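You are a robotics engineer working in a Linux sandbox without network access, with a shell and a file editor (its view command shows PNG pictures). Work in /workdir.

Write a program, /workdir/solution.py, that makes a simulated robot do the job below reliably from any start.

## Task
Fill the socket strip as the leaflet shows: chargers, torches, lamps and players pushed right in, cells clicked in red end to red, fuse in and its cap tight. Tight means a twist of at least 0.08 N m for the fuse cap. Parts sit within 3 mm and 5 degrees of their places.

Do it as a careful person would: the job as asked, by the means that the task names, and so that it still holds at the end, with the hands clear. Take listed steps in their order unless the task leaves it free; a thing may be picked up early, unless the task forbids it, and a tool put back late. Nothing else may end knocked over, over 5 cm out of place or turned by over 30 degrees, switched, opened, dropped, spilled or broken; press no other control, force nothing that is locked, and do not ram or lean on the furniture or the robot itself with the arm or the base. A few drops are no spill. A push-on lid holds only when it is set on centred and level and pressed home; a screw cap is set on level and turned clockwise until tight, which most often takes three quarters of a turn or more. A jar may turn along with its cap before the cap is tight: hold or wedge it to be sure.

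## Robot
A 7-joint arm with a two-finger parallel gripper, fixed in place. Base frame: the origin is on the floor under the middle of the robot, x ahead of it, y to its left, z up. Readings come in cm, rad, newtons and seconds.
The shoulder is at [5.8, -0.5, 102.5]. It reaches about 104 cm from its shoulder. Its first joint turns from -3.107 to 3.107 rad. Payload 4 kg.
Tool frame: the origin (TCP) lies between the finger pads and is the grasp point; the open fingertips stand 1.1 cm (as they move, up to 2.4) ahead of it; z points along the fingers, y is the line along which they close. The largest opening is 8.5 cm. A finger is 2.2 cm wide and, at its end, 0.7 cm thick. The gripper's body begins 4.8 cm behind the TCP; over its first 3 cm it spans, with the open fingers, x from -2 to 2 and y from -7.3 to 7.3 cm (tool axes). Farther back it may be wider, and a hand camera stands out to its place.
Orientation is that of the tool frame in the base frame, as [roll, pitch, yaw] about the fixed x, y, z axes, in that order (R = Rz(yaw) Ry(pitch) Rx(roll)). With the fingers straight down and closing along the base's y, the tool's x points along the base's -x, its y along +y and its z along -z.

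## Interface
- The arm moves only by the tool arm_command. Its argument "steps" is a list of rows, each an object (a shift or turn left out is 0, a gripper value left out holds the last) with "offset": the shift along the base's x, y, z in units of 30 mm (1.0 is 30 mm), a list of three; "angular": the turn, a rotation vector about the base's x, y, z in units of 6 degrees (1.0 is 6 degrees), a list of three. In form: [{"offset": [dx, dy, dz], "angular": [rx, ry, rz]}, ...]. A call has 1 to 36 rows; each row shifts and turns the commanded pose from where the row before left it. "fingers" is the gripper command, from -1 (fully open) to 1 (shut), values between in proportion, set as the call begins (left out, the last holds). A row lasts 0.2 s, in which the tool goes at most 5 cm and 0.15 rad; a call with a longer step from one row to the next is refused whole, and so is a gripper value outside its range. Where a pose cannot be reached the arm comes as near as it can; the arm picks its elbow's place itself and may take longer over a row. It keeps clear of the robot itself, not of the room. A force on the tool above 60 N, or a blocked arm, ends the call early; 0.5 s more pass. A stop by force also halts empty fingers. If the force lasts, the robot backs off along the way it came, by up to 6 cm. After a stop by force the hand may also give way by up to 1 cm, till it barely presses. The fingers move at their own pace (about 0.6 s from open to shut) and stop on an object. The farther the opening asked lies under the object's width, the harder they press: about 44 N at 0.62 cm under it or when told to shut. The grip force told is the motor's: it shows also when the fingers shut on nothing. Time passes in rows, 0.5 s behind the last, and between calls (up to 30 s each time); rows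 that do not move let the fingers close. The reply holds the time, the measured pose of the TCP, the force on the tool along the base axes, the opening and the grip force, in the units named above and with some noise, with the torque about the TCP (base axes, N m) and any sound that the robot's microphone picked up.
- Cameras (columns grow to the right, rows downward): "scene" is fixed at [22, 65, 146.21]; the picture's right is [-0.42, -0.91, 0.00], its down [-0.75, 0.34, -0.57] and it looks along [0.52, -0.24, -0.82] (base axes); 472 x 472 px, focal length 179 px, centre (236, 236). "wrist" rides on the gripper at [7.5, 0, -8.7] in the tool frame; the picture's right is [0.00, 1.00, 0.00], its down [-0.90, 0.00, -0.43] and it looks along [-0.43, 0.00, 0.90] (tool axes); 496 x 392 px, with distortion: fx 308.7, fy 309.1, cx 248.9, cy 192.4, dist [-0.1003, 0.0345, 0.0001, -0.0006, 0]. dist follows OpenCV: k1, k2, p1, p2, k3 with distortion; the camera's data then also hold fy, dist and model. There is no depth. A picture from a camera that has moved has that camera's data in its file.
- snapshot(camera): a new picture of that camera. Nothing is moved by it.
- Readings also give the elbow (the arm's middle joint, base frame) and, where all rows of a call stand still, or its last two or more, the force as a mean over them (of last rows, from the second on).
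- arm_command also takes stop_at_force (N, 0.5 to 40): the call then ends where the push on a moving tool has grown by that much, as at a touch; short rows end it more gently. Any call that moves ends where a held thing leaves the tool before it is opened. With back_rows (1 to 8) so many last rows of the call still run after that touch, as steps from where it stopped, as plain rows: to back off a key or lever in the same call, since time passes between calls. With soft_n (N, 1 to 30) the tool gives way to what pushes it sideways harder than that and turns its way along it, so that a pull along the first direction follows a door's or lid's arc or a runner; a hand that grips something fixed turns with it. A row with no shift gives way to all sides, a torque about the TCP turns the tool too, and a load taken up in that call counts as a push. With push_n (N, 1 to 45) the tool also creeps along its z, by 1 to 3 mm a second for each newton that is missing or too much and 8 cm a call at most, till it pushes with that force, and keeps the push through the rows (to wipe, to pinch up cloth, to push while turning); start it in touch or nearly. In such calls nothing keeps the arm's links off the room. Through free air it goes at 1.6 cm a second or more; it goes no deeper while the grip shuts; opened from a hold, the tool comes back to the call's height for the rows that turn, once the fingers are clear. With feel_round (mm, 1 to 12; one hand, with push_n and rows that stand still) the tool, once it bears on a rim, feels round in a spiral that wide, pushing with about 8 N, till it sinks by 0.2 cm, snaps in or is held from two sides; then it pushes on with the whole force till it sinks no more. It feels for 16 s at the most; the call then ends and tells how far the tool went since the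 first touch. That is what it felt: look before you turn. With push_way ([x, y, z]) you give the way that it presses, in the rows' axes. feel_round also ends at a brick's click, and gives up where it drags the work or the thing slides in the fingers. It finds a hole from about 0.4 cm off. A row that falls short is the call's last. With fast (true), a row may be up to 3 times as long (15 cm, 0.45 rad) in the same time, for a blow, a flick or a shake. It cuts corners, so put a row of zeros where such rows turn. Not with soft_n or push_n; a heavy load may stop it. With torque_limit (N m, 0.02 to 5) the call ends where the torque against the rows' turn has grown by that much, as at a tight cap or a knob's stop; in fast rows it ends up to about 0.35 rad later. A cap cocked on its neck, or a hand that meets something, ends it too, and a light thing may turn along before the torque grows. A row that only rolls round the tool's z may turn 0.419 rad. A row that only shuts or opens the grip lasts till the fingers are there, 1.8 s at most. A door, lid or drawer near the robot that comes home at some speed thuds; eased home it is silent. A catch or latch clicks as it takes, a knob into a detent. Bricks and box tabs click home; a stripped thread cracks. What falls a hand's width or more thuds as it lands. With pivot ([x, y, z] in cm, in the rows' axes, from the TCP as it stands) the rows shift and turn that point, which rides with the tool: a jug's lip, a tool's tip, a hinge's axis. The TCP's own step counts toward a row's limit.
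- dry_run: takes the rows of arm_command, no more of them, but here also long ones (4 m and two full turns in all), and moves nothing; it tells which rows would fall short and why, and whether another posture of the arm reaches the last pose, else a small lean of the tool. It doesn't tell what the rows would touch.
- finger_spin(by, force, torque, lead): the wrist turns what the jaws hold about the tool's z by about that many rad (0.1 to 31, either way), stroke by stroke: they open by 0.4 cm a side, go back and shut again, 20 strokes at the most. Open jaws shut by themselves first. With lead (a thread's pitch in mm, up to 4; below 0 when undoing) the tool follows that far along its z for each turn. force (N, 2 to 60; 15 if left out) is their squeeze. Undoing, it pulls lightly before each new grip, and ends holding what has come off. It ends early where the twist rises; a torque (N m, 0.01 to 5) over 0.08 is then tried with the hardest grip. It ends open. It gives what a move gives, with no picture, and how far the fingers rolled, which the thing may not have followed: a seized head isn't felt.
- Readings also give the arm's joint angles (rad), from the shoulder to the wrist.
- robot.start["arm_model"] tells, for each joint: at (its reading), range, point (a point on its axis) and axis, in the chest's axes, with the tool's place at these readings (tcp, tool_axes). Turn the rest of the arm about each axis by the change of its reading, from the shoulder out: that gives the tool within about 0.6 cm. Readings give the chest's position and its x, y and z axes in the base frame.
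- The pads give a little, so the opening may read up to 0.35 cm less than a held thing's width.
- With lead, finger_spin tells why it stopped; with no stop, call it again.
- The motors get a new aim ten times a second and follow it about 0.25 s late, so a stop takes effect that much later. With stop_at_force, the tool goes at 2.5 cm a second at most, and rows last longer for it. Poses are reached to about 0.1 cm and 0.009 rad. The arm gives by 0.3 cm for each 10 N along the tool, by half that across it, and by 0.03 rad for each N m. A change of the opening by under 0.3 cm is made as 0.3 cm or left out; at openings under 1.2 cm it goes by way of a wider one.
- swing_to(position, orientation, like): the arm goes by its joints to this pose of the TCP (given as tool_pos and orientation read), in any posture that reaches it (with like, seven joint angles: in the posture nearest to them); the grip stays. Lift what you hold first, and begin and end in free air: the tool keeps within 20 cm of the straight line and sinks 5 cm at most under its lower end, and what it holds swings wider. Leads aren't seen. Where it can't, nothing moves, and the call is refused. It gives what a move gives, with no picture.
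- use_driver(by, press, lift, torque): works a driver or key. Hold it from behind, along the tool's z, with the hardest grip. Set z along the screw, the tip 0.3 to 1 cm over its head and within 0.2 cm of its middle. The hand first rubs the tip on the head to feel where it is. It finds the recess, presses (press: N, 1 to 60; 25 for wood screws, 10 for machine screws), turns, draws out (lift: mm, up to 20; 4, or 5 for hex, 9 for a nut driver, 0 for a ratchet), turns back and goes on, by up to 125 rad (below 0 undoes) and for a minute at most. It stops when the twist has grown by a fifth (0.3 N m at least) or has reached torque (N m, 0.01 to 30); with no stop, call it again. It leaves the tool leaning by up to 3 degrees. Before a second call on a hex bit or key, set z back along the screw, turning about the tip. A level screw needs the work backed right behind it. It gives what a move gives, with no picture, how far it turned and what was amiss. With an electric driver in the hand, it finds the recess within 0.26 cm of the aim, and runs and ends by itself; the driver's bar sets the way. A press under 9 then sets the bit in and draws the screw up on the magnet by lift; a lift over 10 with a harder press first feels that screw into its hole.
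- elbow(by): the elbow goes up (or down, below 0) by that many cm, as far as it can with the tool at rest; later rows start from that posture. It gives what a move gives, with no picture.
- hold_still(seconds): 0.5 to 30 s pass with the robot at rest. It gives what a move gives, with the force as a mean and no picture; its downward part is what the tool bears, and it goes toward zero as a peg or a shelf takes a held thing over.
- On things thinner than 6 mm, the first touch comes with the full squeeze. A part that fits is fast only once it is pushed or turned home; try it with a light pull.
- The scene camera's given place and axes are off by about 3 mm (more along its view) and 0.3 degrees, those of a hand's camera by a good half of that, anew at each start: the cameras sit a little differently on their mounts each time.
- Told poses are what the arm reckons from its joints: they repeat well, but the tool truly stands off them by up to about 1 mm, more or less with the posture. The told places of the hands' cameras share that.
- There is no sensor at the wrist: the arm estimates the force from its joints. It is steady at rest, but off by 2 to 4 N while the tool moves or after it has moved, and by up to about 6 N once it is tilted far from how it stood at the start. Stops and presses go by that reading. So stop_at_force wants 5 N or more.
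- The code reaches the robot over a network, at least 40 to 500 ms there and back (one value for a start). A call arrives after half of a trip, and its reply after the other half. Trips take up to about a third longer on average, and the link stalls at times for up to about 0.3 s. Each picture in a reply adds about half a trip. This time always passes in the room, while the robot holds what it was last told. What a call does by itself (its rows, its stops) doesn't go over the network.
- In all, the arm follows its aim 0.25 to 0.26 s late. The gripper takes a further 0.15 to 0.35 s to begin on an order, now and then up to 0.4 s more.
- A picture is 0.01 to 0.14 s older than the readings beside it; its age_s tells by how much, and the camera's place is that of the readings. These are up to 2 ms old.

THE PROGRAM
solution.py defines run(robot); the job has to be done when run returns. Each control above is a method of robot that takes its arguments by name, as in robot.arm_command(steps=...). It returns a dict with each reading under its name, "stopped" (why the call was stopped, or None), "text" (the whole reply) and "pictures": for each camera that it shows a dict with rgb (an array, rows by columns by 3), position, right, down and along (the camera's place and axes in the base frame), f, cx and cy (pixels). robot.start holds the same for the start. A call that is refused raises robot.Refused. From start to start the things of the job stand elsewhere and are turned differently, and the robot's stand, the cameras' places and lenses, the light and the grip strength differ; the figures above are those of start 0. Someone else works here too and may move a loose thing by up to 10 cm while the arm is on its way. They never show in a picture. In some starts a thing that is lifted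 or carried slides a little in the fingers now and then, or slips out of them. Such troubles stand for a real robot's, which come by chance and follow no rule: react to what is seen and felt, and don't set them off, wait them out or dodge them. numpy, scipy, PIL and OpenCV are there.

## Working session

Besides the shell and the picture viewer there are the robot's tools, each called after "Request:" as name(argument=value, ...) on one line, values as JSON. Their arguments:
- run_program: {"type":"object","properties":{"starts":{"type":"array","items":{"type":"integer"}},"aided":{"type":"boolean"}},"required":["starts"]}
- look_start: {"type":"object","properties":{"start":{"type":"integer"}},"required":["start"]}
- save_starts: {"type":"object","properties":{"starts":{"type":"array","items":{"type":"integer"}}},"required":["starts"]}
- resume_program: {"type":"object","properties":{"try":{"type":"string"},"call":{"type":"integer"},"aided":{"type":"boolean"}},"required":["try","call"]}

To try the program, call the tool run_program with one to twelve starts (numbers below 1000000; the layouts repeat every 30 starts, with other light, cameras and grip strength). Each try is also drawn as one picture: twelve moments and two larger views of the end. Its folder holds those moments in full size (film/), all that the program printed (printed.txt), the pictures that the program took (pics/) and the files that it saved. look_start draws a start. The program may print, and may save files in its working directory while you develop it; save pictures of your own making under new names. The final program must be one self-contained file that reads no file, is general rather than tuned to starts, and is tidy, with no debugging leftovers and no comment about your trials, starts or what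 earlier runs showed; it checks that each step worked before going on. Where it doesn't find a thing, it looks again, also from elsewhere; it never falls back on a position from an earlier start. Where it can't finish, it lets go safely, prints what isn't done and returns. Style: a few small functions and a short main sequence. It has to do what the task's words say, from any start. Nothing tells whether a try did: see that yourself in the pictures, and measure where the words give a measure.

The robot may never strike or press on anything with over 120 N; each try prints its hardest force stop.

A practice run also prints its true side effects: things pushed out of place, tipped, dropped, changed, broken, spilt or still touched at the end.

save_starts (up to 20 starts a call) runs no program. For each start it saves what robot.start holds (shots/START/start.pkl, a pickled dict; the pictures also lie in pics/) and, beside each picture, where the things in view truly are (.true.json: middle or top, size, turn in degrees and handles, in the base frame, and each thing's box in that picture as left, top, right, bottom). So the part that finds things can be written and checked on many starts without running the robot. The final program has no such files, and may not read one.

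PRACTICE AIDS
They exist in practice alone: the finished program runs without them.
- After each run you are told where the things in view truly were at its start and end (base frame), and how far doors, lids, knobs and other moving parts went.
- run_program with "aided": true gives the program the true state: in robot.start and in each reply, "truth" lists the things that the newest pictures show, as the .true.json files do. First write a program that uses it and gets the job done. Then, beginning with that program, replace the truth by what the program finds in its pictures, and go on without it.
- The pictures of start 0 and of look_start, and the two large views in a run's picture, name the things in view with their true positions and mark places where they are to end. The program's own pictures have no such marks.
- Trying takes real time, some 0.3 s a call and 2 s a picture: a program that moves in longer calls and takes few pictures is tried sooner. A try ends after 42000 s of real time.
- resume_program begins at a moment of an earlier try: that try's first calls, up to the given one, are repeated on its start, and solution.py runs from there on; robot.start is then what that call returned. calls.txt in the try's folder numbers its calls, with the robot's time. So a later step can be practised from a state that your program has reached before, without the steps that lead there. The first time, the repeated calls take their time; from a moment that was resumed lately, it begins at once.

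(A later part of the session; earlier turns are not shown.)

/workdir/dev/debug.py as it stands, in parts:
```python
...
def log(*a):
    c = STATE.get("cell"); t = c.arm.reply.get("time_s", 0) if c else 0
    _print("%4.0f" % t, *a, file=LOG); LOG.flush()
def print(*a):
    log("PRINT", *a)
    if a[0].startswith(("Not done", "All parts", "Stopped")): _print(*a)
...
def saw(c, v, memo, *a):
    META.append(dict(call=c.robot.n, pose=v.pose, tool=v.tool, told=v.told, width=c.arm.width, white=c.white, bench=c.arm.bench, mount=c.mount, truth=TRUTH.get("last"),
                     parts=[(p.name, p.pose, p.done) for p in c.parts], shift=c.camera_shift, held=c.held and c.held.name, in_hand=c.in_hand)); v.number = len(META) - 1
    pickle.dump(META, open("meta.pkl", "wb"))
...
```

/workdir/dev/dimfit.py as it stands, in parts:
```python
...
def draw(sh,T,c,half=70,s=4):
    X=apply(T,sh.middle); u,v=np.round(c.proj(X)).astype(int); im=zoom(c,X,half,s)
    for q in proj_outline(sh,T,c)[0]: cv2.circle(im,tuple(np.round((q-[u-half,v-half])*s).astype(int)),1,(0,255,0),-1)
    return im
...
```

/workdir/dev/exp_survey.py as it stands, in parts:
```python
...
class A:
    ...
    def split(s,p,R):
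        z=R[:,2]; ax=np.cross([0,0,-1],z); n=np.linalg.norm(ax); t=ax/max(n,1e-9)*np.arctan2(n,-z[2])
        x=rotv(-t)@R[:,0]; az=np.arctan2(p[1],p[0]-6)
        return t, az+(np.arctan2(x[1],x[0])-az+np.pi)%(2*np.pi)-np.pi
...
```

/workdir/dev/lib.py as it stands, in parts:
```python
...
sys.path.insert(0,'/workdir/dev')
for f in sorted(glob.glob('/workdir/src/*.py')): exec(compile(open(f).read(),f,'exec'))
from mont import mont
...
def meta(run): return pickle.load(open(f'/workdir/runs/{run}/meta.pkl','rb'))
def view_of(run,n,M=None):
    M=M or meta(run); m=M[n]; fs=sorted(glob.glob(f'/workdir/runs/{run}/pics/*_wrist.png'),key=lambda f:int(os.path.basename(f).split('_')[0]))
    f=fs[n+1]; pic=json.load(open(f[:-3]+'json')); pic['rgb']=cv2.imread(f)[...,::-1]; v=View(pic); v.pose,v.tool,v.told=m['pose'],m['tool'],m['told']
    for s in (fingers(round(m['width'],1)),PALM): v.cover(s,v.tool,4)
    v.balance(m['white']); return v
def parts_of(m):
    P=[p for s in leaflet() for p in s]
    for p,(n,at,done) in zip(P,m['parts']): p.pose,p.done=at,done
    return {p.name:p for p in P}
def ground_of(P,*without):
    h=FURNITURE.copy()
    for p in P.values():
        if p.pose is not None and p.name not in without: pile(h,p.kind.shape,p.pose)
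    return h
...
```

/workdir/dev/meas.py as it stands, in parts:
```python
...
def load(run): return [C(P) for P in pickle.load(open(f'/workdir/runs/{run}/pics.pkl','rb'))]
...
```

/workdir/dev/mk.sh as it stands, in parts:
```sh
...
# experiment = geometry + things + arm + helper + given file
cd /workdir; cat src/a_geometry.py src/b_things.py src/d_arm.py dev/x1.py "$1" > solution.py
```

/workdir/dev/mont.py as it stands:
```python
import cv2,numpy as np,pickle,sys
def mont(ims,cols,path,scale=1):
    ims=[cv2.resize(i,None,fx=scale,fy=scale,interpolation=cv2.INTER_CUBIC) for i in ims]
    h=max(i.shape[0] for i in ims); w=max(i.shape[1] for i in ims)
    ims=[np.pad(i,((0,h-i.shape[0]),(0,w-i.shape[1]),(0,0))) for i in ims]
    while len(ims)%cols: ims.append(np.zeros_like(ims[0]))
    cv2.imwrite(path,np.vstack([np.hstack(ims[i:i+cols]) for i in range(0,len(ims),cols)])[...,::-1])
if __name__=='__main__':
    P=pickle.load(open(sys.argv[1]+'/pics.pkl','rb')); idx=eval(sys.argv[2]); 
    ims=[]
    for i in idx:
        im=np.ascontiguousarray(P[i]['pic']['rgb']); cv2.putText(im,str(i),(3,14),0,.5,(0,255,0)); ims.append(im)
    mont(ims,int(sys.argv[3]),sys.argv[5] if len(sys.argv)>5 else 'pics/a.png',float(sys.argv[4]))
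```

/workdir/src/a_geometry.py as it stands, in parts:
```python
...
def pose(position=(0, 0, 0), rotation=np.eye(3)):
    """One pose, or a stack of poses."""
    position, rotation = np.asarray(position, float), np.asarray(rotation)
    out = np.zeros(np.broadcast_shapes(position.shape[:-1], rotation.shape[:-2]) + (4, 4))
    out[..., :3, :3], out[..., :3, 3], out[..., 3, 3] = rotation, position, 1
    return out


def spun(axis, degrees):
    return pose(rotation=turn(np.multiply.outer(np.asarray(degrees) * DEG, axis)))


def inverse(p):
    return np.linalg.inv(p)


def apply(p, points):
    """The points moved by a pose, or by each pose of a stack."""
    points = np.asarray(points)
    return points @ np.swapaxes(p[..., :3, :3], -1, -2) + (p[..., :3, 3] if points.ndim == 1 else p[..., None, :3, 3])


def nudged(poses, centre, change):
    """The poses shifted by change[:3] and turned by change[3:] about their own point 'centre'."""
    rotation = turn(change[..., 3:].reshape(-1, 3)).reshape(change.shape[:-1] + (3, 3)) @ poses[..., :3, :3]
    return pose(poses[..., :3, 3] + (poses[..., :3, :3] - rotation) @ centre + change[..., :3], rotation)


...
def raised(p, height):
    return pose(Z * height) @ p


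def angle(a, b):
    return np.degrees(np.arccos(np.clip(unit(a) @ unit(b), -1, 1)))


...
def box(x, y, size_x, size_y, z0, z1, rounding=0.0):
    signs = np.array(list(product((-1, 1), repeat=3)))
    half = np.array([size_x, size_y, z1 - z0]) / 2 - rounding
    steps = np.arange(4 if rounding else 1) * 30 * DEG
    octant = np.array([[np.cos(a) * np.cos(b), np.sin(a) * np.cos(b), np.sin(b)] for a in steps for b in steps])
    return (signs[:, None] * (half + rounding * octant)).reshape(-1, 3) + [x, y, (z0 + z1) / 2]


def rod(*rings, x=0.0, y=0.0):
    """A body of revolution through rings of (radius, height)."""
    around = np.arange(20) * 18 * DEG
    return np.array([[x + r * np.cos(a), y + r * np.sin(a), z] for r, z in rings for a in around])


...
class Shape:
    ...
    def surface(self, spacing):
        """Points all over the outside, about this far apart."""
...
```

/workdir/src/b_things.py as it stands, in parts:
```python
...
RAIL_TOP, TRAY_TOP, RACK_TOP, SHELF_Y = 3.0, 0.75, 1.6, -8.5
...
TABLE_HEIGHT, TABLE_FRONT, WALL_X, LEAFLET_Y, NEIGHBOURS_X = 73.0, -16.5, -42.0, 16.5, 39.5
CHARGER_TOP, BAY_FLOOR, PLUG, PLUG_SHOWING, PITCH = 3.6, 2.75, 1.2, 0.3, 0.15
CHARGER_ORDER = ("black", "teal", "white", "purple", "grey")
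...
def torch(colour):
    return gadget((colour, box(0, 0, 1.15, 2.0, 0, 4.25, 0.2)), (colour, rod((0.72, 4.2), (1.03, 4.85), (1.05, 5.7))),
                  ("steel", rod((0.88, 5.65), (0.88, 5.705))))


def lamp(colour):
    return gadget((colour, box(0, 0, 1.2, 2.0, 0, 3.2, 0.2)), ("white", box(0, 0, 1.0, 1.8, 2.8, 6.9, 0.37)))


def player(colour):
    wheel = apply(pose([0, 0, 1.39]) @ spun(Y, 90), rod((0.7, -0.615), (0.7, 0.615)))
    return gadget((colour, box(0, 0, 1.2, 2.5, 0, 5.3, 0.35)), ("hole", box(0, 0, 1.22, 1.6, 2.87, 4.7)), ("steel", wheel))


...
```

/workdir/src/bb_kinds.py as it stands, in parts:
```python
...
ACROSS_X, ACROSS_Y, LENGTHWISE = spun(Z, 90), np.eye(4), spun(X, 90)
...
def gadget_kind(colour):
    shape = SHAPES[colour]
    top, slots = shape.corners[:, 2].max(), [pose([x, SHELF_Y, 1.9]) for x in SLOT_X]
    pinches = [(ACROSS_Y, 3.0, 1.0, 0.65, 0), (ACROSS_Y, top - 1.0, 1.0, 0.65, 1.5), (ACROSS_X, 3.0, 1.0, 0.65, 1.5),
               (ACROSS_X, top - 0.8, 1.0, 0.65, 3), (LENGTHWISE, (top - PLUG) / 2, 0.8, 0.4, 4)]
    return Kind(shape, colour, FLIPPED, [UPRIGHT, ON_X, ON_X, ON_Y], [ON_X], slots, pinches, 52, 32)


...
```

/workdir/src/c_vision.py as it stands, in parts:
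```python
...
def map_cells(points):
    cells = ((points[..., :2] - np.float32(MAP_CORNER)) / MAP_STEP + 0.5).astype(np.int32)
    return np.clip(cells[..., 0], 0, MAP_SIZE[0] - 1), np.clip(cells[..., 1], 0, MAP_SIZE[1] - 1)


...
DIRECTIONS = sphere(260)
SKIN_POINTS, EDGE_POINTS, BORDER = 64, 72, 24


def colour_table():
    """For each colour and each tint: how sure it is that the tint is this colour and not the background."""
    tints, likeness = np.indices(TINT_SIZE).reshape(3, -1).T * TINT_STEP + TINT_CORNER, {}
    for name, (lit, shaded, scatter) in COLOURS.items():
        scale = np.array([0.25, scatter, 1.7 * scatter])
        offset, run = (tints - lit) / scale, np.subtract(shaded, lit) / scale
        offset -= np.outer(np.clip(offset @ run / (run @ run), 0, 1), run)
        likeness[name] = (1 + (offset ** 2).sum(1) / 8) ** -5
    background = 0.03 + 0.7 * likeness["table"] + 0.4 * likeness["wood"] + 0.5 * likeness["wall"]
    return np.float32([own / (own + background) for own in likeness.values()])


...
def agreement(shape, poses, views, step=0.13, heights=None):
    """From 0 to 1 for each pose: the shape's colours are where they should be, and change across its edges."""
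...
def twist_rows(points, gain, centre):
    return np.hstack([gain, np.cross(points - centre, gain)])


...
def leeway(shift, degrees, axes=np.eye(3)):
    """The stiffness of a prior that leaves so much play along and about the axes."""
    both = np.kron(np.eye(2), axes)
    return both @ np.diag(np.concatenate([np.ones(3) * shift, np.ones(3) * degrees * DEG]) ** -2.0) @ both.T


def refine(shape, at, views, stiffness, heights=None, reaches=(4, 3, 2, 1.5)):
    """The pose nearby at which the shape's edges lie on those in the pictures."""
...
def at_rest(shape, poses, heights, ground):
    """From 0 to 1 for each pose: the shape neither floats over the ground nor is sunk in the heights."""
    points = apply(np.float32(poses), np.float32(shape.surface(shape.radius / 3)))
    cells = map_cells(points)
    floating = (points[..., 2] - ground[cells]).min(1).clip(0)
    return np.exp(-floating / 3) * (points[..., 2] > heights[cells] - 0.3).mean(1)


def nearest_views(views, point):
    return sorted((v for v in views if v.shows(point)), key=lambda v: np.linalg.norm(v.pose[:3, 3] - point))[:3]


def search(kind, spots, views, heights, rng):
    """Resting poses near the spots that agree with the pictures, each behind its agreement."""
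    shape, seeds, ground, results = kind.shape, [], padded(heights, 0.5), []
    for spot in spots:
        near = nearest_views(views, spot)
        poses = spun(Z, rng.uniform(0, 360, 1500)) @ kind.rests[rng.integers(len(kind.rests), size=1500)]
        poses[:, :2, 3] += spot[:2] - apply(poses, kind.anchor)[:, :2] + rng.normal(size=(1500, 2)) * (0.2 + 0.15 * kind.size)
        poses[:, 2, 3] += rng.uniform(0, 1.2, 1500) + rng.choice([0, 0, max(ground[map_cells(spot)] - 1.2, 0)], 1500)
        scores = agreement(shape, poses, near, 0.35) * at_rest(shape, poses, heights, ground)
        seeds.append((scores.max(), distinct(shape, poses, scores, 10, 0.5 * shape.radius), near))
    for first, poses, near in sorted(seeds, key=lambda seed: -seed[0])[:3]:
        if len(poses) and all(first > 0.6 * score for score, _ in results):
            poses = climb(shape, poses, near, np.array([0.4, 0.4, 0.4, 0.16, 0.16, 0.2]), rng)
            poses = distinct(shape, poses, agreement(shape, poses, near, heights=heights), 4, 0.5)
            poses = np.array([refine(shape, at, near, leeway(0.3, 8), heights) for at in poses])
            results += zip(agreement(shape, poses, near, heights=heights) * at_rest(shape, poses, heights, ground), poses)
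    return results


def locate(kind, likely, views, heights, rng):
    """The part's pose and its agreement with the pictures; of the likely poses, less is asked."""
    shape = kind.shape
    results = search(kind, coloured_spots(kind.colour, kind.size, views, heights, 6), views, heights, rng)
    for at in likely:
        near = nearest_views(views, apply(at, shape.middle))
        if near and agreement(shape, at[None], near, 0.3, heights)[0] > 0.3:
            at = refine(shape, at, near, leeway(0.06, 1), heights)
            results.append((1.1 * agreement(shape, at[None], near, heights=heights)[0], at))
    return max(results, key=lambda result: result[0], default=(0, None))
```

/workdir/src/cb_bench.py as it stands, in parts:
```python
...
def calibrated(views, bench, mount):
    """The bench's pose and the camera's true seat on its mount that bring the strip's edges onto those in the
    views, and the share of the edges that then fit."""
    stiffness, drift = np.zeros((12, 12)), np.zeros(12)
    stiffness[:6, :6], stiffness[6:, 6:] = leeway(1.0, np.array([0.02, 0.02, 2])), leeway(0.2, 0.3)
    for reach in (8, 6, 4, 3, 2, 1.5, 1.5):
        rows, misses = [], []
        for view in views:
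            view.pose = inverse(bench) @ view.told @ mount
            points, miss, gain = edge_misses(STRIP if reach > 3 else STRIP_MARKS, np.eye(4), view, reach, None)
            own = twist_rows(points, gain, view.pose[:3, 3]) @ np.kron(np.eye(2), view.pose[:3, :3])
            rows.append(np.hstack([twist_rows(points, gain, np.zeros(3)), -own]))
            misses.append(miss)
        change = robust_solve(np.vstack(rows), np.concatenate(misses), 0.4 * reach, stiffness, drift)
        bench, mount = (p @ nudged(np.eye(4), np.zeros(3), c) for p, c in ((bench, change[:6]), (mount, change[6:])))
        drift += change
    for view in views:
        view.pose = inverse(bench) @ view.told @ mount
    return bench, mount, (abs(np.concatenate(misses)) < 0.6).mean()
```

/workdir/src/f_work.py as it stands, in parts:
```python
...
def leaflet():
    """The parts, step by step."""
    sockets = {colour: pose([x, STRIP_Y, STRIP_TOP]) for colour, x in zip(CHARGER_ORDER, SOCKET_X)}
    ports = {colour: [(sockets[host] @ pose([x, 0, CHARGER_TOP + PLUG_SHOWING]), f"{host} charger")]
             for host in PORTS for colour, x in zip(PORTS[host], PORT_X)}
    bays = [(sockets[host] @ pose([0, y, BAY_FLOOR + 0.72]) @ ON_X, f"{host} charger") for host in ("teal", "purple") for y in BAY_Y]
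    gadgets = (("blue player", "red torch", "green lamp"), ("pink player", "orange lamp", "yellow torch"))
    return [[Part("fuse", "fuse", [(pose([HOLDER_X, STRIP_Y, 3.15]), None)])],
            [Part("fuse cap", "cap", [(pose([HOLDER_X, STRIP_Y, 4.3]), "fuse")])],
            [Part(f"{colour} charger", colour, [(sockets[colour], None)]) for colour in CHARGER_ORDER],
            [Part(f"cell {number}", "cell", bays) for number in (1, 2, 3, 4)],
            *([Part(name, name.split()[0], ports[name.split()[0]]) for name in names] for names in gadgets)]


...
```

View /workdir/pics/a.png

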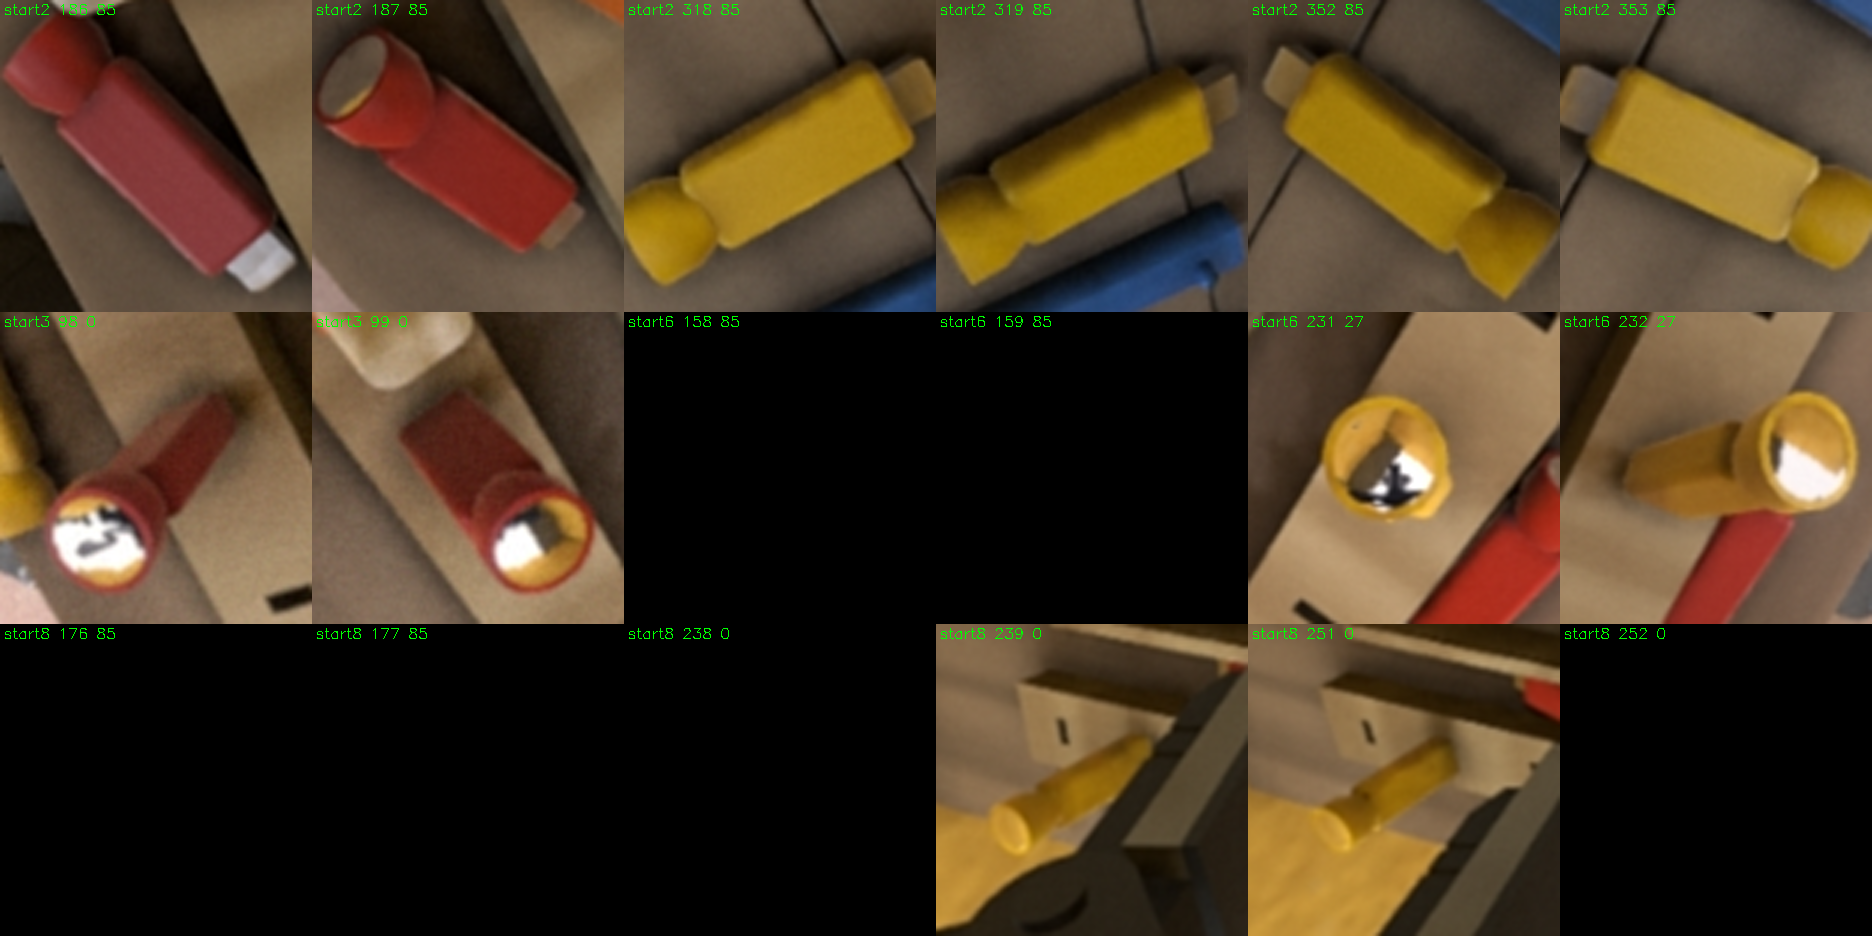

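```bash
cd /workdir && cat > dev/vset.py <<'E'
# offline vision test on the finds of earlier debug runs.  vset.py close|survey NAMEREGEX [runs]
exec(open('/workdir/dev/lib.py').read())
import re
from multiprocessing import Pool
def tr(m,name,mid=None):
    key="rechargeable" if name.startswith("cell") else "fuse cap" if name=="fuse cap" else name.split()[0]
    T=[t for t in m['truth'] or [] if (t['name']=='fuse' if name=='fuse' else t['name'].startswith(key))]
    if not T: return None
    t=min(T,key=lambda t:0 if mid is None else np.linalg.norm(apply(inverse(m['bench']),t['centre'])-mid))
    c=apply(inverse(m['bench']),t['centre']); return c,t['tilt'],t['yaw']
def cases(run):
    out=[]; survey=False; last=None
    for l in open(f'/workdir/runs/{run}/log.txt'):
        g=re.search(r'  find (.*?) (\d\.\d\d) .*views \[(\d+), (\d+)\]',l)
        if '== SURVEY' in l: survey=True; last=None
        if g:
            b=int(g[4])
            if survey and last is not None and b!=last: survey=False
            last=b; out.append((run,g[1],list(range(b-7,b+1)) if survey else [b-1,b]))
        elif '== FIT' in l: survey=False
    return out
MS={}
@lru_cache(maxsize=20)
def V(run,n): return view_of(run,n,MS[run])
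def setup(case):
    run,name,ns=case; M=MS.setdefault(run,None) or MS.__setitem__(run,meta(run)) or MS[run]
    P=parts_of(M[min(ns[-1]+1,len(M)-1)]); old=parts_of(M[ns[-1]])[name]; g=ground_of(P,name); return M[ns[-1]],P[name],old,g,[V(run,n) for n in ns]
def one(case):
    m,part,old,ground,views=setup(case); k=part.kind; mid=k.shape.middle
    likely=[s for s in k.seats if ground[map_cells(apply(s,mid))]<apply(s,mid)[2]]
    t0=time.process_time(); score,at=locate(k,likely+[old.pose]*(old.pose is not None),views,ground,np.random.default_rng(0)); dt=time.process_time()-t0
    t=tr(m,case[1],None if at is None else apply(at,mid))
    if t is None: return None
    if at is None: return case,0,np.full(3,99.),0,t,dt,at
    e=apply(at,mid)-t[0]; e[2]+=m['bench'][2,3]-73
    return case,score,e,angle(at[:3,2],Z),t,dt,at
def select(mode,pat,runs):
    C=[c for r in runs for c in cases(r) if re.search(pat,c[1]) and (len(c[2])==2)==(mode=='close')]; out=[]; seen={}
    for c in C:
        MS.setdefault(c[0],None) or MS.__setitem__(c[0],meta(c[0])); t=tr(MS[c[0]][c[2][-1]],c[1])
        key=(c[0],c[1],None if t is None else tuple(t[0].round())); seen[key]=seen.get(key,0)+1
        if seen[key]<=2: out.append(c)
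    return out
RUNS=['019_start2','019_start3','019_start6','019_start8']
if __name__=='__main__':
    mode,pat=sys.argv[1:3]; C=select(mode,pat,sys.argv[3:] or RUNS); lim=(.22,4) if mode=='close' else (.6,15)
    with Pool(2) as p: R=[r for r in p.map(one,C,chunksize=8) if r]
    pickle.dump(R,open('/tmp/vset.pkl','wb')); bad=0
    for c,s,e,tilt,t,dt,at in R:
        if abs(e).max()>lim[0] or (abs(tilt-t[1])>lim[1] and 'cell' not in c[1] and not(c[1]=='fuse' and tilt>170)) or s<.42:
            bad+=1; print(c[0][4:],c[1],c[2][-1],'%.2f'%s,'err',e,'tilt %.0f/%d'%(tilt,t[1]),'at',t[0].round(1))
    E=np.array([r[2] for r in R]); print(len(R),'cases',bad,'listed; median abs err',np.median(abs(E),0),'score %.2f'%np.median([r[1] for r in R]),'cpu %.1f'%np.mean([r[5] for r in R]))
E
time python dev/vset.py close 'torch'
```

```text
start2 yellow torch 272 0.41 err [0.02 0.02 0.28] tilt 87/85 at [-22.7  -4.6   0.7]
start2 yellow torch 282 0.45 err [0.03 0.14 0.42] tilt 89/85 at [-22.7  -4.6   0.7]
start2 yellow torch 314 0.37 err [0.03 0.16 0.54] tilt 91/85 at [-21.   -4.4   0.7]
start2 yellow torch 319 0.67 err [-0.06  0.04  0.31] tilt 89/85 at [34.3 -1.2  0.7]
start2 yellow torch 328 0.58 err [-0.11  0.07  0.32] tilt 90/85 at [-15.9  -7.8   2.3]
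start2 yellow torch 338 0.54 err [-0.08  0.09  0.34] tilt 89/85 at [-15.9  -7.8   2.3]
start2 yellow torch 353 0.62 err [-0.05  0.14  0.41] tilt 90/85 at [34.4 -1.4  0.7]
start3 yellow torch 377 0.51 err [-0.23  0.27  0.52] tilt 98/85 at [-15.2  -9.8   2.4]
start6 red torch 107 0.65 err [-0.08  0.18  0.81] tilt 96/85 at [-14.1 -13.    0.6]
start6 red torch 118 0.68 err [-0.29  0.15  0.84] tilt 91/85 at [-14.  -13.    0.6]
start6 red torch 129 0.64 err [-0.11  0.11  0.76] tilt 95/85 at [-14.6 -12.8   0.6]
start6 red torch 140 0.65 err [-0.16  0.12  1.11] tilt 99/85 at [-14.6 -11.6   0.6]
start6 red torch 150 0.66 err [-0.07 -0.03  0.67] tilt 91/85 at [-14.6 -11.6   0.6]
start6 yellow torch 207 0.67 err [-0.09  0.14  0.33] tilt 90/90 at [-20.4 -15.2   0.4]
start6 yellow torch 211 0.60 err [0.08 0.18 0.62] tilt 90/85 at [35.2 -6.2  0.6]
start6 yellow torch 223 0.56 err [-0.04  0.12  0.26] tilt 89/90 at [-13.7  -8.3   2. ]
start6 yellow torch 227 0.56 err [-0.08  0.02  0.23] tilt 85/85 at [ 34.9 -11.3   0.6]
start6 yellow torch 232 0.40 err [0.13 0.82 0.24] tilt 26/27 at [-12.2  -8.4   4.1]
start6 yellow torch 242 0.62 err [0.01 0.09 0.29] tilt 85/85 at [32.   9.5  0.6]
start6 yellow torch 252 0.67 err [-0.02  0.1   0.39] tilt 86/85 at [32.   9.5  0.6]
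start6 yellow torch 257 0.52 err [-0.06  0.09  0.35] tilt 1/0 at [-18.6  -8.7   3.9]
start6 yellow torch 268 0.62 err [0.02 0.08 0.25] tilt 94/95 at [-9.7 -5.1  2.8]
start6 yellow torch 282 0.55 err [-0.02  0.1   0.27] tilt 0/0 at [-23.6  -8.6   4. ]
start6 yellow torch 295 0.60 err [-0.07  0.01  0.25] tilt 108/109 at [-28.5 -12.2   1.9]
start6 yellow torch 305 0.58 err [-0.07  0.01  0.29] tilt 108/109 at [-28.5 -12.2   1.9]
start8 red torch 87 0.67 err [-0.1  -0.05  0.48] tilt 89/85 at [-15.9  -4.7   0.7]
start8 red torch 98 0.63 err [-0.18  0.13  0.83] tilt 95/85 at [-16.3  -4.5   0.7]
start8 yellow torch 188 0.31 err [29.24 16.86  6.91] tilt 24/0 at [-23.6  -8.5   4. ]
start8 yellow torch 222 0.40 err [27.59 17.66  5.87] tilt 21/0 at [-23.6  -8.5   4. ]
52 cases 29 listed; median abs err [0.06 0.08 0.25] score 0.58 cpu 0.8
real	0m25.212s
user	0m46.533s
sys	0m0.752s
```

```bash
cd /workdir && cat dev/dimfit.py | head -40; cat > /tmp/a.py <<'E'
src=open('/workdir/dev/vset.py').read().split("if __name__")[0]; exec(src)
R=pickle.load(open('/tmp/vset.pkl','rb')); ims=[]
print([t for t in meta('019_start2')[30]['truth'] if 'torch' in t['name']])
for c,s,e,tilt,t,dt,at in R:
    if c[2][-1] in (319,353,107,140,87,211):
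        m,part,old,g,views=setup(c); sh=part.kind.shape
        yaw=np.degrees(np.arctan2(at[1,2],at[0,2])); r=spun(Z,yaw)@spun(Y,85); r[:3,3]=apply(at,sh.middle)*[1,1,0]-r[:3,:3]@sh.middle; r=raised(r,-apply(r,sh.corners)[:,2].min()-(m['bench'][2,3]-73))
        r=refine(sh,r,views,leeway(np.array([.3,.3,.01]),np.array([.1,.1,8])),g); print(c[2],agreement(sh,np.array([r,at]),views,heights=g),apply(r,sh.middle)-t[0])
        for v in views: ims.append(draw(v,[(sh,r)],2.4 and 3,apply(r,sh.middle),62))
mont(ims[:10],5,'/workdir/pics/a.png')
E
python /tmp/a.py
```

```text
"""fit dimensions of a model to calibrated pictures"""
import sys; sys.path.insert(0,'/workdir/src')
from a_geometry import *
from meas import *
from scipy.spatial import cKDTree
def tobench(V):
    for c in V: c.p=c.p-[0,0,73]; c.lin=np.sqrt(c.rgb.astype(np.float32))
    return V
def proj_outline(sh,T,c):
    p,al,side,num=sh.outline(apply(inverse(T),c.p)); P=apply(T,p); ok=((P-c.p)@c.R)[:,2]>3
    uv=c.proj(P); t=unit(c.proj(apply(T,p+.01*al))-uv); n=np.c_[-t[:,1],t[:,0]]
    ok&=(uv[:,0]>5)&(uv[:,0]<490)&(uv[:,1]>5)&(uv[:,1]<386)
    if not getattr(c,'nomask',0): ok&=~((uv[:,1]>240)&((uv[:,0]<145)|(uv[:,0]>345)))
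    return uv[ok],n[ok],num[ok]
def match(sh,T,c,reach):
    uv,n,num=proj_outline(sh,T,c)
    if len(uv)<3: return np.zeros((0,2)),n[:0],num[:0]
    s=np.arange(-reach-1,reach+1.01,.25); G=(uv[:,None]+s[None,:,None]*n[:,None]).astype(np.float32)
    pr=cv2.remap(c.lin,G[...,0],G[...,1],cv2.INTER_CUBIC); g=np.linalg.norm(pr[:,4:]-pr[:,:-4],axis=2); s=s[2:-2]
    pk=np.zeros_like(g); pk[:,1:-1]=np.where((g[:,1:-1]>=g[:,2:])&(g[:,1:-1]>=g[:,:-2]),g[:,1:-1],0)
    k=(pk*np.exp(-.5*(s/reach)**2)).argmax(1); ok=pk[np.arange(len(k)),k]>.7
    return (uv+s[k,None]*n)[ok],n[ok],num[ok]
def draw(sh,T,c,half=70,s=4):
    X=apply(T,sh.middle); u,v=np.round(c.proj(X)).astype(int); im=zoom(c,X,half,s)
    for q in proj_outline(sh,T,c)[0]: cv2.circle(im,tuple(np.round((q-[u-half,v-half])*s).astype(int)),1,(0,255,0),-1)
    return im
def fit(build,par,free,groups,reaches=(4,3,2,1.5,1.2)):
    """groups: list of [T, views, mask6]"""
    par=dict(par)
    for reach in reaches:
        sh=build(**par); M=[[match(sh,g[0],c,reach) for c in g[1]] for g in groups]
        def resid(sh,Ts,only=None):
            out=[]
            for gi,(T,g,m) in enumerate(zip(Ts,groups,M)):
                for c,(q,qn,qk) in zip(g[1],m):
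                    if not len(q): continue
                    uv,n,num=proj_outline(sh,T,c); f=lambda u,n,k: np.c_[u,6*(n[:,0]**2-n[:,1]**2),12*n[:,0]*n[:,1],k*100]
                    d,i=cKDTree(f(uv,n,num)).query(f(q,qn,qk)); out.append(np.where(d<10,((uv[i]-q)*n[i]).sum(1)*np.sign((n[i]*qn).sum(1)),np.nan))
            return np.concatenate(out)
        Ts=[g[0] for g in groups]; r=resid(sh,Ts); J=[]
[{'name': 'red usb torch', 'centre': [43.7, -24.8, 73.8], 'size': [2.1, 2.1, 6.9], 'yaw': -118.0, 'tilt': 85, 'foot_top_z': [72.5, 75.2]}, {'name': 'yellow usb torch', 'centre': [54.4, -25.3, 73.8], 'size': [2.1, 2.1, 6.9], 'yaw': -126.0, 'tilt': 85, 'foot_top_z': [72.5, 75.2]}]
[318, 319] [0.62 0.61] [ 0.05 -0.01 -0.01]
[352, 353] [0.59 0.57] [-0.08  0.06 -0.01]
[106, 107] [0.59 0.65] [ 0.04  0.03 -0.  ]
[139, 140] [0.58 0.65] [ 0.   -0.01 -0.  ]
[210, 211] [0.6  0.55] [0.01 0.13 0.  ]
[86, 87] [0.62 0.61] [-0.05 -0.13 -0.  ]
```

View /workdir/pics/a.png

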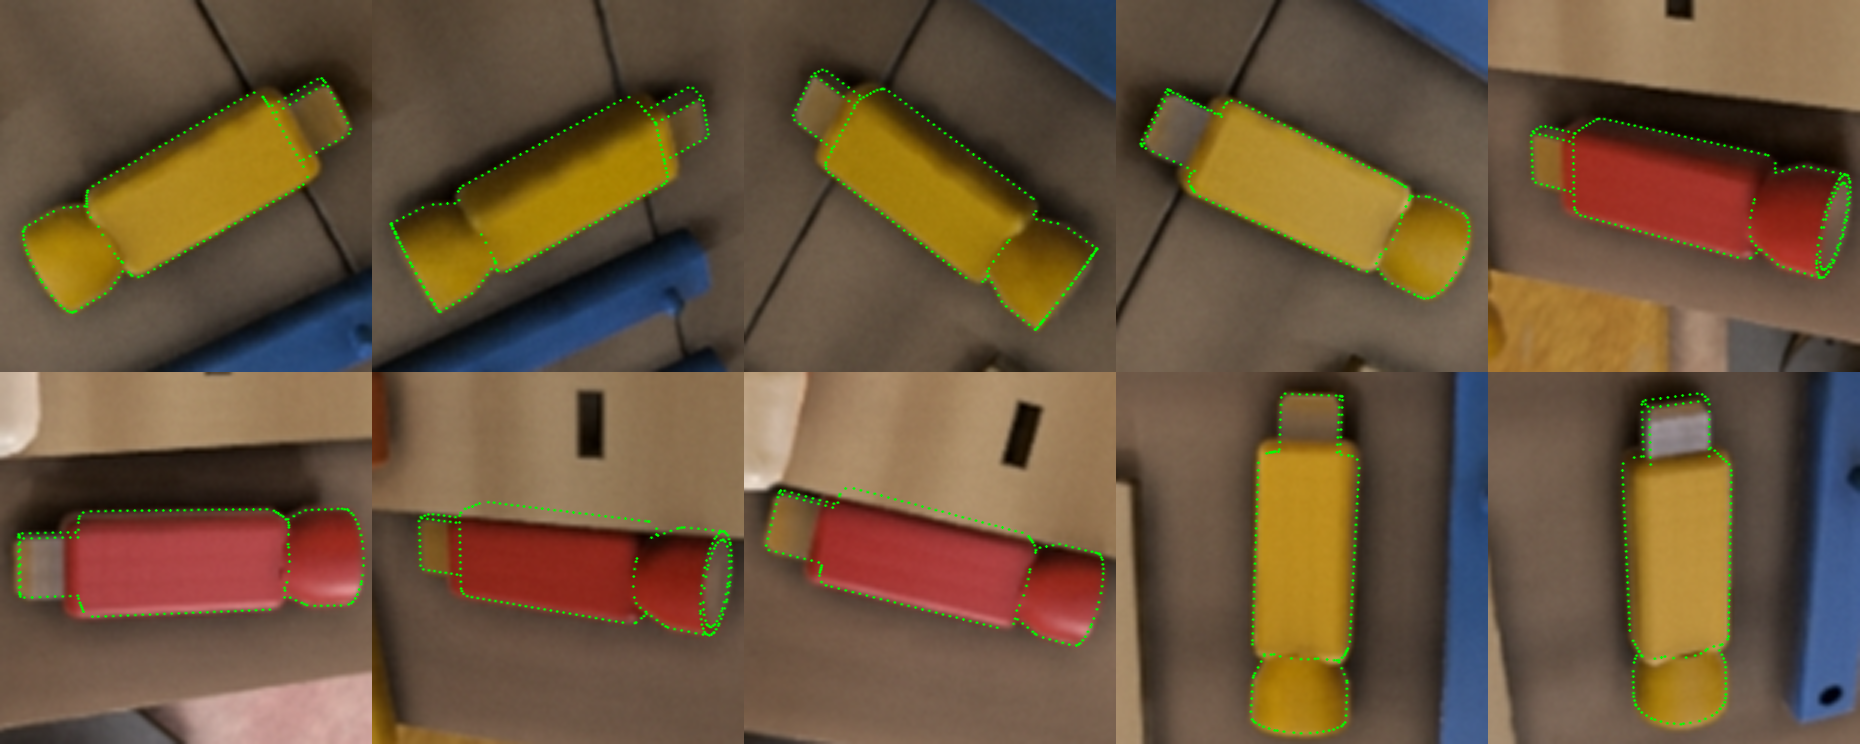

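```bash
cd /workdir && python dev/vset.py close 'lamp|player' && cat > /tmp/a.py <<'E'
src=open('/workdir/dev/vset.py').read().split("if __name__")[0]; exec(src)
R=pickle.load(open('/tmp/vset.pkl','rb')); ims=[]; seen=set()
print([(t['name'],t['size']) for t in meta('019_start2')[30]['truth']])
for c,s,e,tilt,t,dt,at in R:
    key=(c[1],t[1]>60)
    if t[1]>35 and abs(e).max()<.5 and len(ims)<10 and (c[0],c[1],t[1]) not in seen:
        seen.add((c[0],c[1],t[1])); m,part,old,g,views=setup(c); sh=part.kind.shape; print(c,t,e)
        for v in views: ims.append(draw(v,[(sh,at)],3,apply(at,sh.middle)-2*at[:3,2],50))
mont(ims[:10],5,'/workdir/pics/a.png')
E
python /tmp/a.py
```

```text
start3 green lamp 146 0.77 err [-0.09 -0.22  0.08] tilt 85/90 at [34.9 -8.4  0.6]
start3 green lamp 151 0.73 err [0.06 0.11 0.28] tilt 91/90 at [35.2 -6.3  0.6]
start3 pink player 335 0.62 err [ 0.01  0.26 -0.24] tilt 39/41 at [ 8.  -0.9  4. ]
start6 blue player 96 0.79 err [-0.03  0.11  0.35] tilt 1/0 at [-8.6 -8.6  3.7]
start6 green lamp 103 0.54 err [-0.06 -0.03  0.37] tilt 0/0 at [-28.6  -8.6   4.5]
start6 pink player 191 0.68 err [-0.07  0.    0.33] tilt 0/0 at [-3.5 -8.6  3.7]
start6 orange lamp 199 0.63 err [-0.04 -0.06  0.34] tilt 0/0 at [-18.6  -8.5   4.5]
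start6 pink player 203 0.65 err [-0.04  0.07  0.41] tilt 0/0 at [-28.6  -8.6   3.7]
start8 blue player 79 0.77 err [-0.07 -0.09  0.24] tilt 1/0 at [-8.6 -8.5  3.8]
start8 green lamp 83 0.50 err [ 0.03 -0.08  0.23] tilt 0/0 at [-28.7  -8.4   4.6]
start8 pink player 168 0.65 err [-0.07 -0.08  0.29] tilt 0/0 at [-3.6 -8.5  3.8]
start8 orange lamp 179 0.61 err [-0.07 -0.05  0.29] tilt 0/0 at [-18.6  -8.4   4.6]
start8 pink player 184 0.71 err [-0.04 -0.08  0.32] tilt 0/0 at [-3.6 -8.5  3.8]
45 cases 13 listed; median abs err [0.04 0.06 0.09] score 0.68 cpu 0.7
[('black usb charger', [5.2, 4.8, 5.9]), ('red usb torch', [2.1, 2.1, 6.9]), ('green usb lamp', [1.2, 2.0, 8.1]), ('teal cell charger', [6.8, 5.2, 6.3]), ('rechargeable cell', [5.0, 1.4, 1.4]), ('rechargeable cell', [5.0, 1.4, 1.4]), ('white usb charger', [5.2, 4.8, 5.9]), ('blue usb player', [1.2, 2.5, 6.5]), ('yellow usb torch', [2.1, 2.1, 6.9]), ('purple cell charger', [6.8, 5.2, 6.3]), ('rechargeable cell', [5.0, 1.4, 1.4]), ('rechargeable cell', [5.0, 1.4, 1.4]), ('grey usb charger', [5.2, 4.8, 5.9]), ('pink usb player', [1.2, 2.5, 6.5]), ('orange usb lamp', [1.2, 2.0, 8.1]), ('fuse cap', [2.7, 2.7, 2.2]), ('fuse', [0.6, 0.6, 2.5])]
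('019_start3', 'green lamp', [115, 116]) (array([-10.93,  -8.6 ,   2.17]), 90, -39.0) [-0.01  0.09 -0.07]
('019_start3', 'green lamp', [194, 195]) (array([-34.33,  -8.94,   1.37]), 103, -45.0) [ 0.01 -0.01 -0.08]
('019_start3', 'pink player', [334, 335]) (array([ 7.96, -0.91,  3.97]), 41, -47.0) [ 0.01  0.26 -0.24]
('019_start3', 'pink player', [339, 340]) (array([ -5.27, -13.41,   1.17]), 102, -136.0) [ 0.04  0.04 -0.01]
('019_start3', 'pink player', [353, 354]) (array([ 34.68, -11.25,   0.57]), 90, 90.0) [0.05 0.13 0.07]
```

View /workdir/pics/a.png

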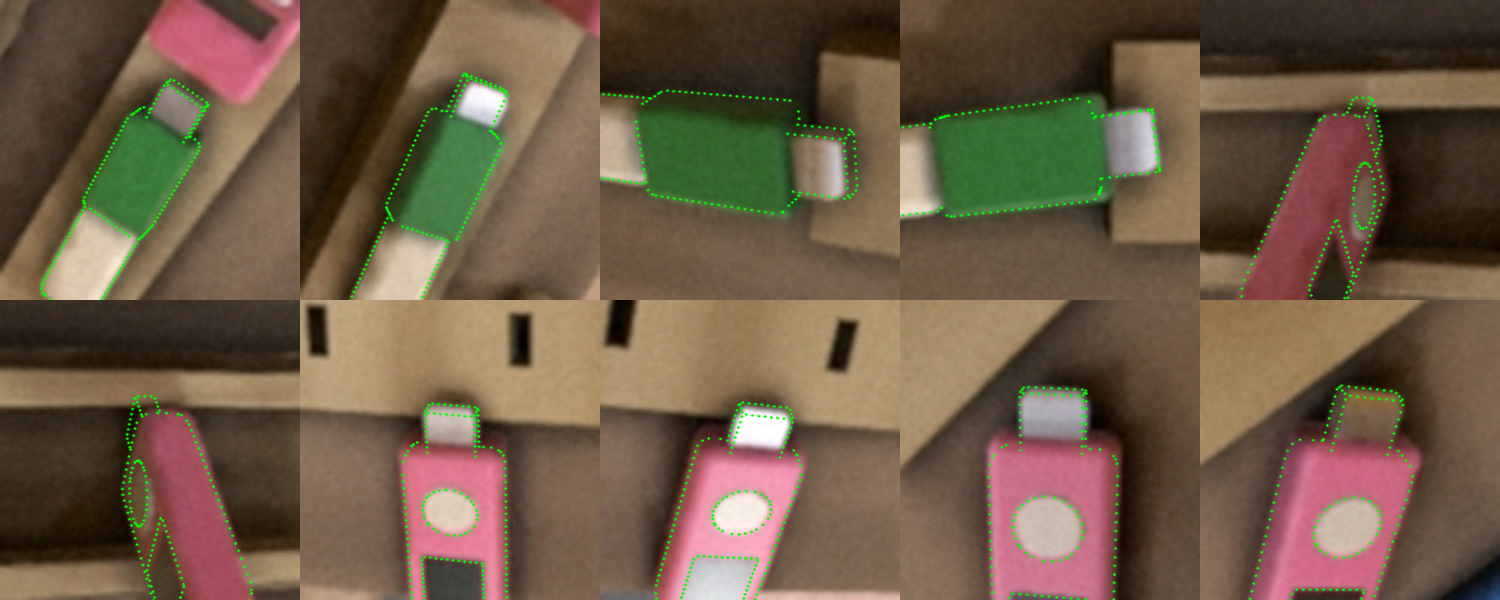

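```bash
cd /workdir && cp -r src src_old5
python - <<'E'
import re
def sub(f,a,b,n=1):
    s=open('/workdir/src/'+f).read(); assert a in s,(f,a); open('/workdir/src/'+f,'w').write(s.replace(a,b) if n==0 else s.replace(a,b,n))
sub('b_things.py',"CHARGER_TOP, BAY_FLOOR, PLUG, PLUG_SHOWING, PITCH = 3.6, 2.75, 1.2, 0.3, 0.15","CHARGER_TOP, BAY_FLOOR, PLUG, PITCH = 3.6, 2.75, 0.9, 0.15")
sub('b_things.py',"""box(0, 0, 1.15, 2.0, 0, 4.25, 0.2)), (colour, rod((0.72, 4.2), (1.03, 4.85), (1.05, 5.7))),
                  ("steel", rod((0.88, 5.65), (0.88, 5.705))))""","""box(0, 0, 1.2, 2.0, 0, 4.55, 0.25)), (colour, rod((0.72, 4.5), (1.03, 5.15), (1.05, 6.0))),
                  ("steel", rod((0.88, 5.95), (0.88, 6.005))))""")
sub('b_things.py','box(0, 0, 1.2, 2.0, 0, 3.2, 0.2)), ("white", box(0, 0, 1.0, 1.8, 2.8, 6.9, 0.37)))','box(0, 0, 1.2, 2.0, 0, 3.5, 0.25)), ("white", box(0, 0, 1.0, 1.8, 3.1, 7.2, 0.37)))')
sub('b_things.py','pose([0, 0, 1.39])','pose([0, 0, 1.69])')
sub('b_things.py','box(0, 0, 1.2, 2.5, 0, 5.3, 0.35)), ("hole", box(0, 0, 1.22, 1.6, 2.87, 4.7))','box(0, 0, 1.2, 2.5, 0, 5.6, 0.3)), ("glass", box(0, 0, 1.22, 1.6, 3.17, 5.0))')
sub('b_things.py','("glass", box(0, 0, 1.22','("steel", box(0, 0, 1.22')
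sub('bb_kinds.py','pose([x, SHELF_Y, 1.9])','pose([x, SHELF_Y, RACK_TOP])')
sub('bb_kinds.py','(ACROSS_Y, 3.0,','(ACROSS_Y, 3.3,'); sub('bb_kinds.py','(ACROSS_X, 3.0,','(ACROSS_X, 3.3,')
sub('f_work.py','CHARGER_TOP + PLUG_SHOWING','CHARGER_TOP')
sub('a_geometry.py','from scipy.spatial import','from scipy.optimize import linprog\nfrom scipy.spatial import')
sub('cb_bench.py','leeway(1.0, np.array([0.02, 0.02, 2]))','leeway(np.array([1, 1, 0.002]), np.array([0.02, 0.02, 2]))')
sub('c_vision.py','''    return np.float32([own / (own + background) for own in likeness.values()])''','''    return np.float32([np.maximum(own / (own + background), 0.5 * (name == "steel")) for name, own in likeness.items()])''')
sub('c_vision.py','''def nearest_views''','''def settled(shape, at, heights):
    """The pose into which the shape sinks and tips under its weight."""
    ground = cv2.erode(heights, np.ones((5, 5)))
    for _ in range(3):
        points = apply(at, shape.surface(shape.radius / 10))
        rises = twist_rows(points, np.tile(Z, (len(points), 1)), apply(at, shape.middle))[:, 2:5]
        gaps = points[:, 2] - ground[map_cells(points)]
        near = (gaps > -0.7) & (gaps < 2)
        change = linprog([1, 0, 0], -rises[near], gaps[near], bounds=[(-1, 2), (-0.15, 0.15), (-0.15, 0.15)]).x
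        at = nudged(at, shape.middle, np.array([0, 0, *change, 0]))
    return at


def laid(shape, at, views, heights):
    """The pose nearby at which the shape both rests and has its edges on those in the pictures."""
    for reaches in ((4, 3), (2, 1.5)):
        at = refine(shape, settled(shape, at, heights), views, leeway(np.array([0.3, 0.3, 0.01]), np.array([0.2, 0.2, 8])), heights, reaches)
    return at


def nearest_views''')
sub('c_vision.py','''            results += zip(agreement(shape, poses, near, heights=heights) * at_rest(shape, poses, heights, ground), poses)
''','''            for trust, poses in ((1, poses), (BONUS, np.array([laid(shape, at, near, heights) for at in poses[:2]]))):
                results += zip(trust * agreement(shape, poses, near, heights=heights) * at_rest(shape, poses, heights, ground), poses)
''')
sub('c_vision.py','SKIN_POINTS, EDGE_POINTS, BORDER = 64, 72, 24','SKIN_POINTS, EDGE_POINTS, BORDER = 64, 72, 24\nBONUS = 1.12')
sub('c_vision.py','results.append((1.1 * agreement','results.append((1.15 * agreement')
E
cat > dev/ed.py <<'E'
def sub(f,a,b,n=1):
    p=f if f.startswith('/') else '/workdir/src/'+f; s=open(p).read(); assert a in s,(f,a); open(p,'w').write(s.replace(a,b) if n==0 else s.replace(a,b,n))
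E
python - <<'E'
exec(open('/workdir/dev/ed.py').read())
sub('/workdir/dev/vset.py',"; e[2]+=m['bench'][2,3]-73","")
sub('/workdir/dev/lib.py',"    for p,(n,at,done) in zip(P,m['parts']): p.pose,p.done=at,done","""    for p,(n,at,done) in zip(P,m['parts']):
        p.pose,p.done=at,done
        if at is not None and 'v2' not in m and n.split()[-1] in ('torch','lamp','player'): p.pose=at@pose(-.3*Z)""")
sub('/workdir/dev/debug.py',"dict(call=c.robot.n,","dict(v2=1, call=c.robot.n,")
E
time python dev/vset.py close 'torch|lamp|player'
```

```text
start2 yellow torch 272 0.49 err [0.07 0.16 0.61] tilt 93/85 at [-22.7  -4.6   0.7]
start2 yellow torch 314 0.42 err [0.01 0.12 0.73] tilt 93/85 at [-21.   -4.4   0.7]
start3 yellow torch 358 0.67 err [0.04 0.19 0.43] tilt 94/85 at [34.5 -1.7  0.8]
start3 yellow torch 453 0.55 err [0.04 0.13 0.25] tilt 90/85 at [-16.3  -8.6   2.4]
start6 red torch 118 0.77 err [-0.18  0.15  0.59] tilt 92/85 at [-14.  -13.    0.6]
start6 red torch 129 0.73 err [-0.11  0.02  0.44] tilt 90/85 at [-14.6 -12.8   0.6]
start6 red torch 140 0.75 err [-0.08  0.02  0.44] tilt 90/85 at [-14.6 -11.6   0.6]
start6 red torch 150 0.73 err [-0.06 -0.04  0.46] tilt 91/85 at [-14.6 -11.6   0.6]
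start6 yellow torch 211 0.70 err [0.02 0.16 0.22] tilt 85/85 at [35.2 -6.2  0.6]
start6 yellow torch 227 0.65 err [-0.01  0.04  0.23] tilt 85/85 at [ 34.9 -11.3   0.6]
start6 yellow torch 232 0.50 err [ 0.28  0.55 -0.16] tilt 21/27 at [-12.2  -8.4   4.1]
start6 yellow torch 242 0.77 err [-0.03  0.12  0.22] tilt 85/85 at [32.   9.5  0.6]
start8 red torch 98 0.73 err [-0.16  0.03  0.34] tilt 89/85 at [-16.3  -4.5   0.7]
start8 yellow torch 188 0.37 err [28.79 15.98  6.46] tilt 27/0 at [-23.6  -8.5   4. ]
start8 yellow torch 222 0.37 err [27.9  17.54  7.21] tilt 13/0 at [-23.6  -8.5   4. ]
97 cases 15 listed; median abs err [0.04 0.06 0.08] score 0.73 cpu 0.8
real	0m46.489s
user	1m29.981s
sys	0m0.739s
```

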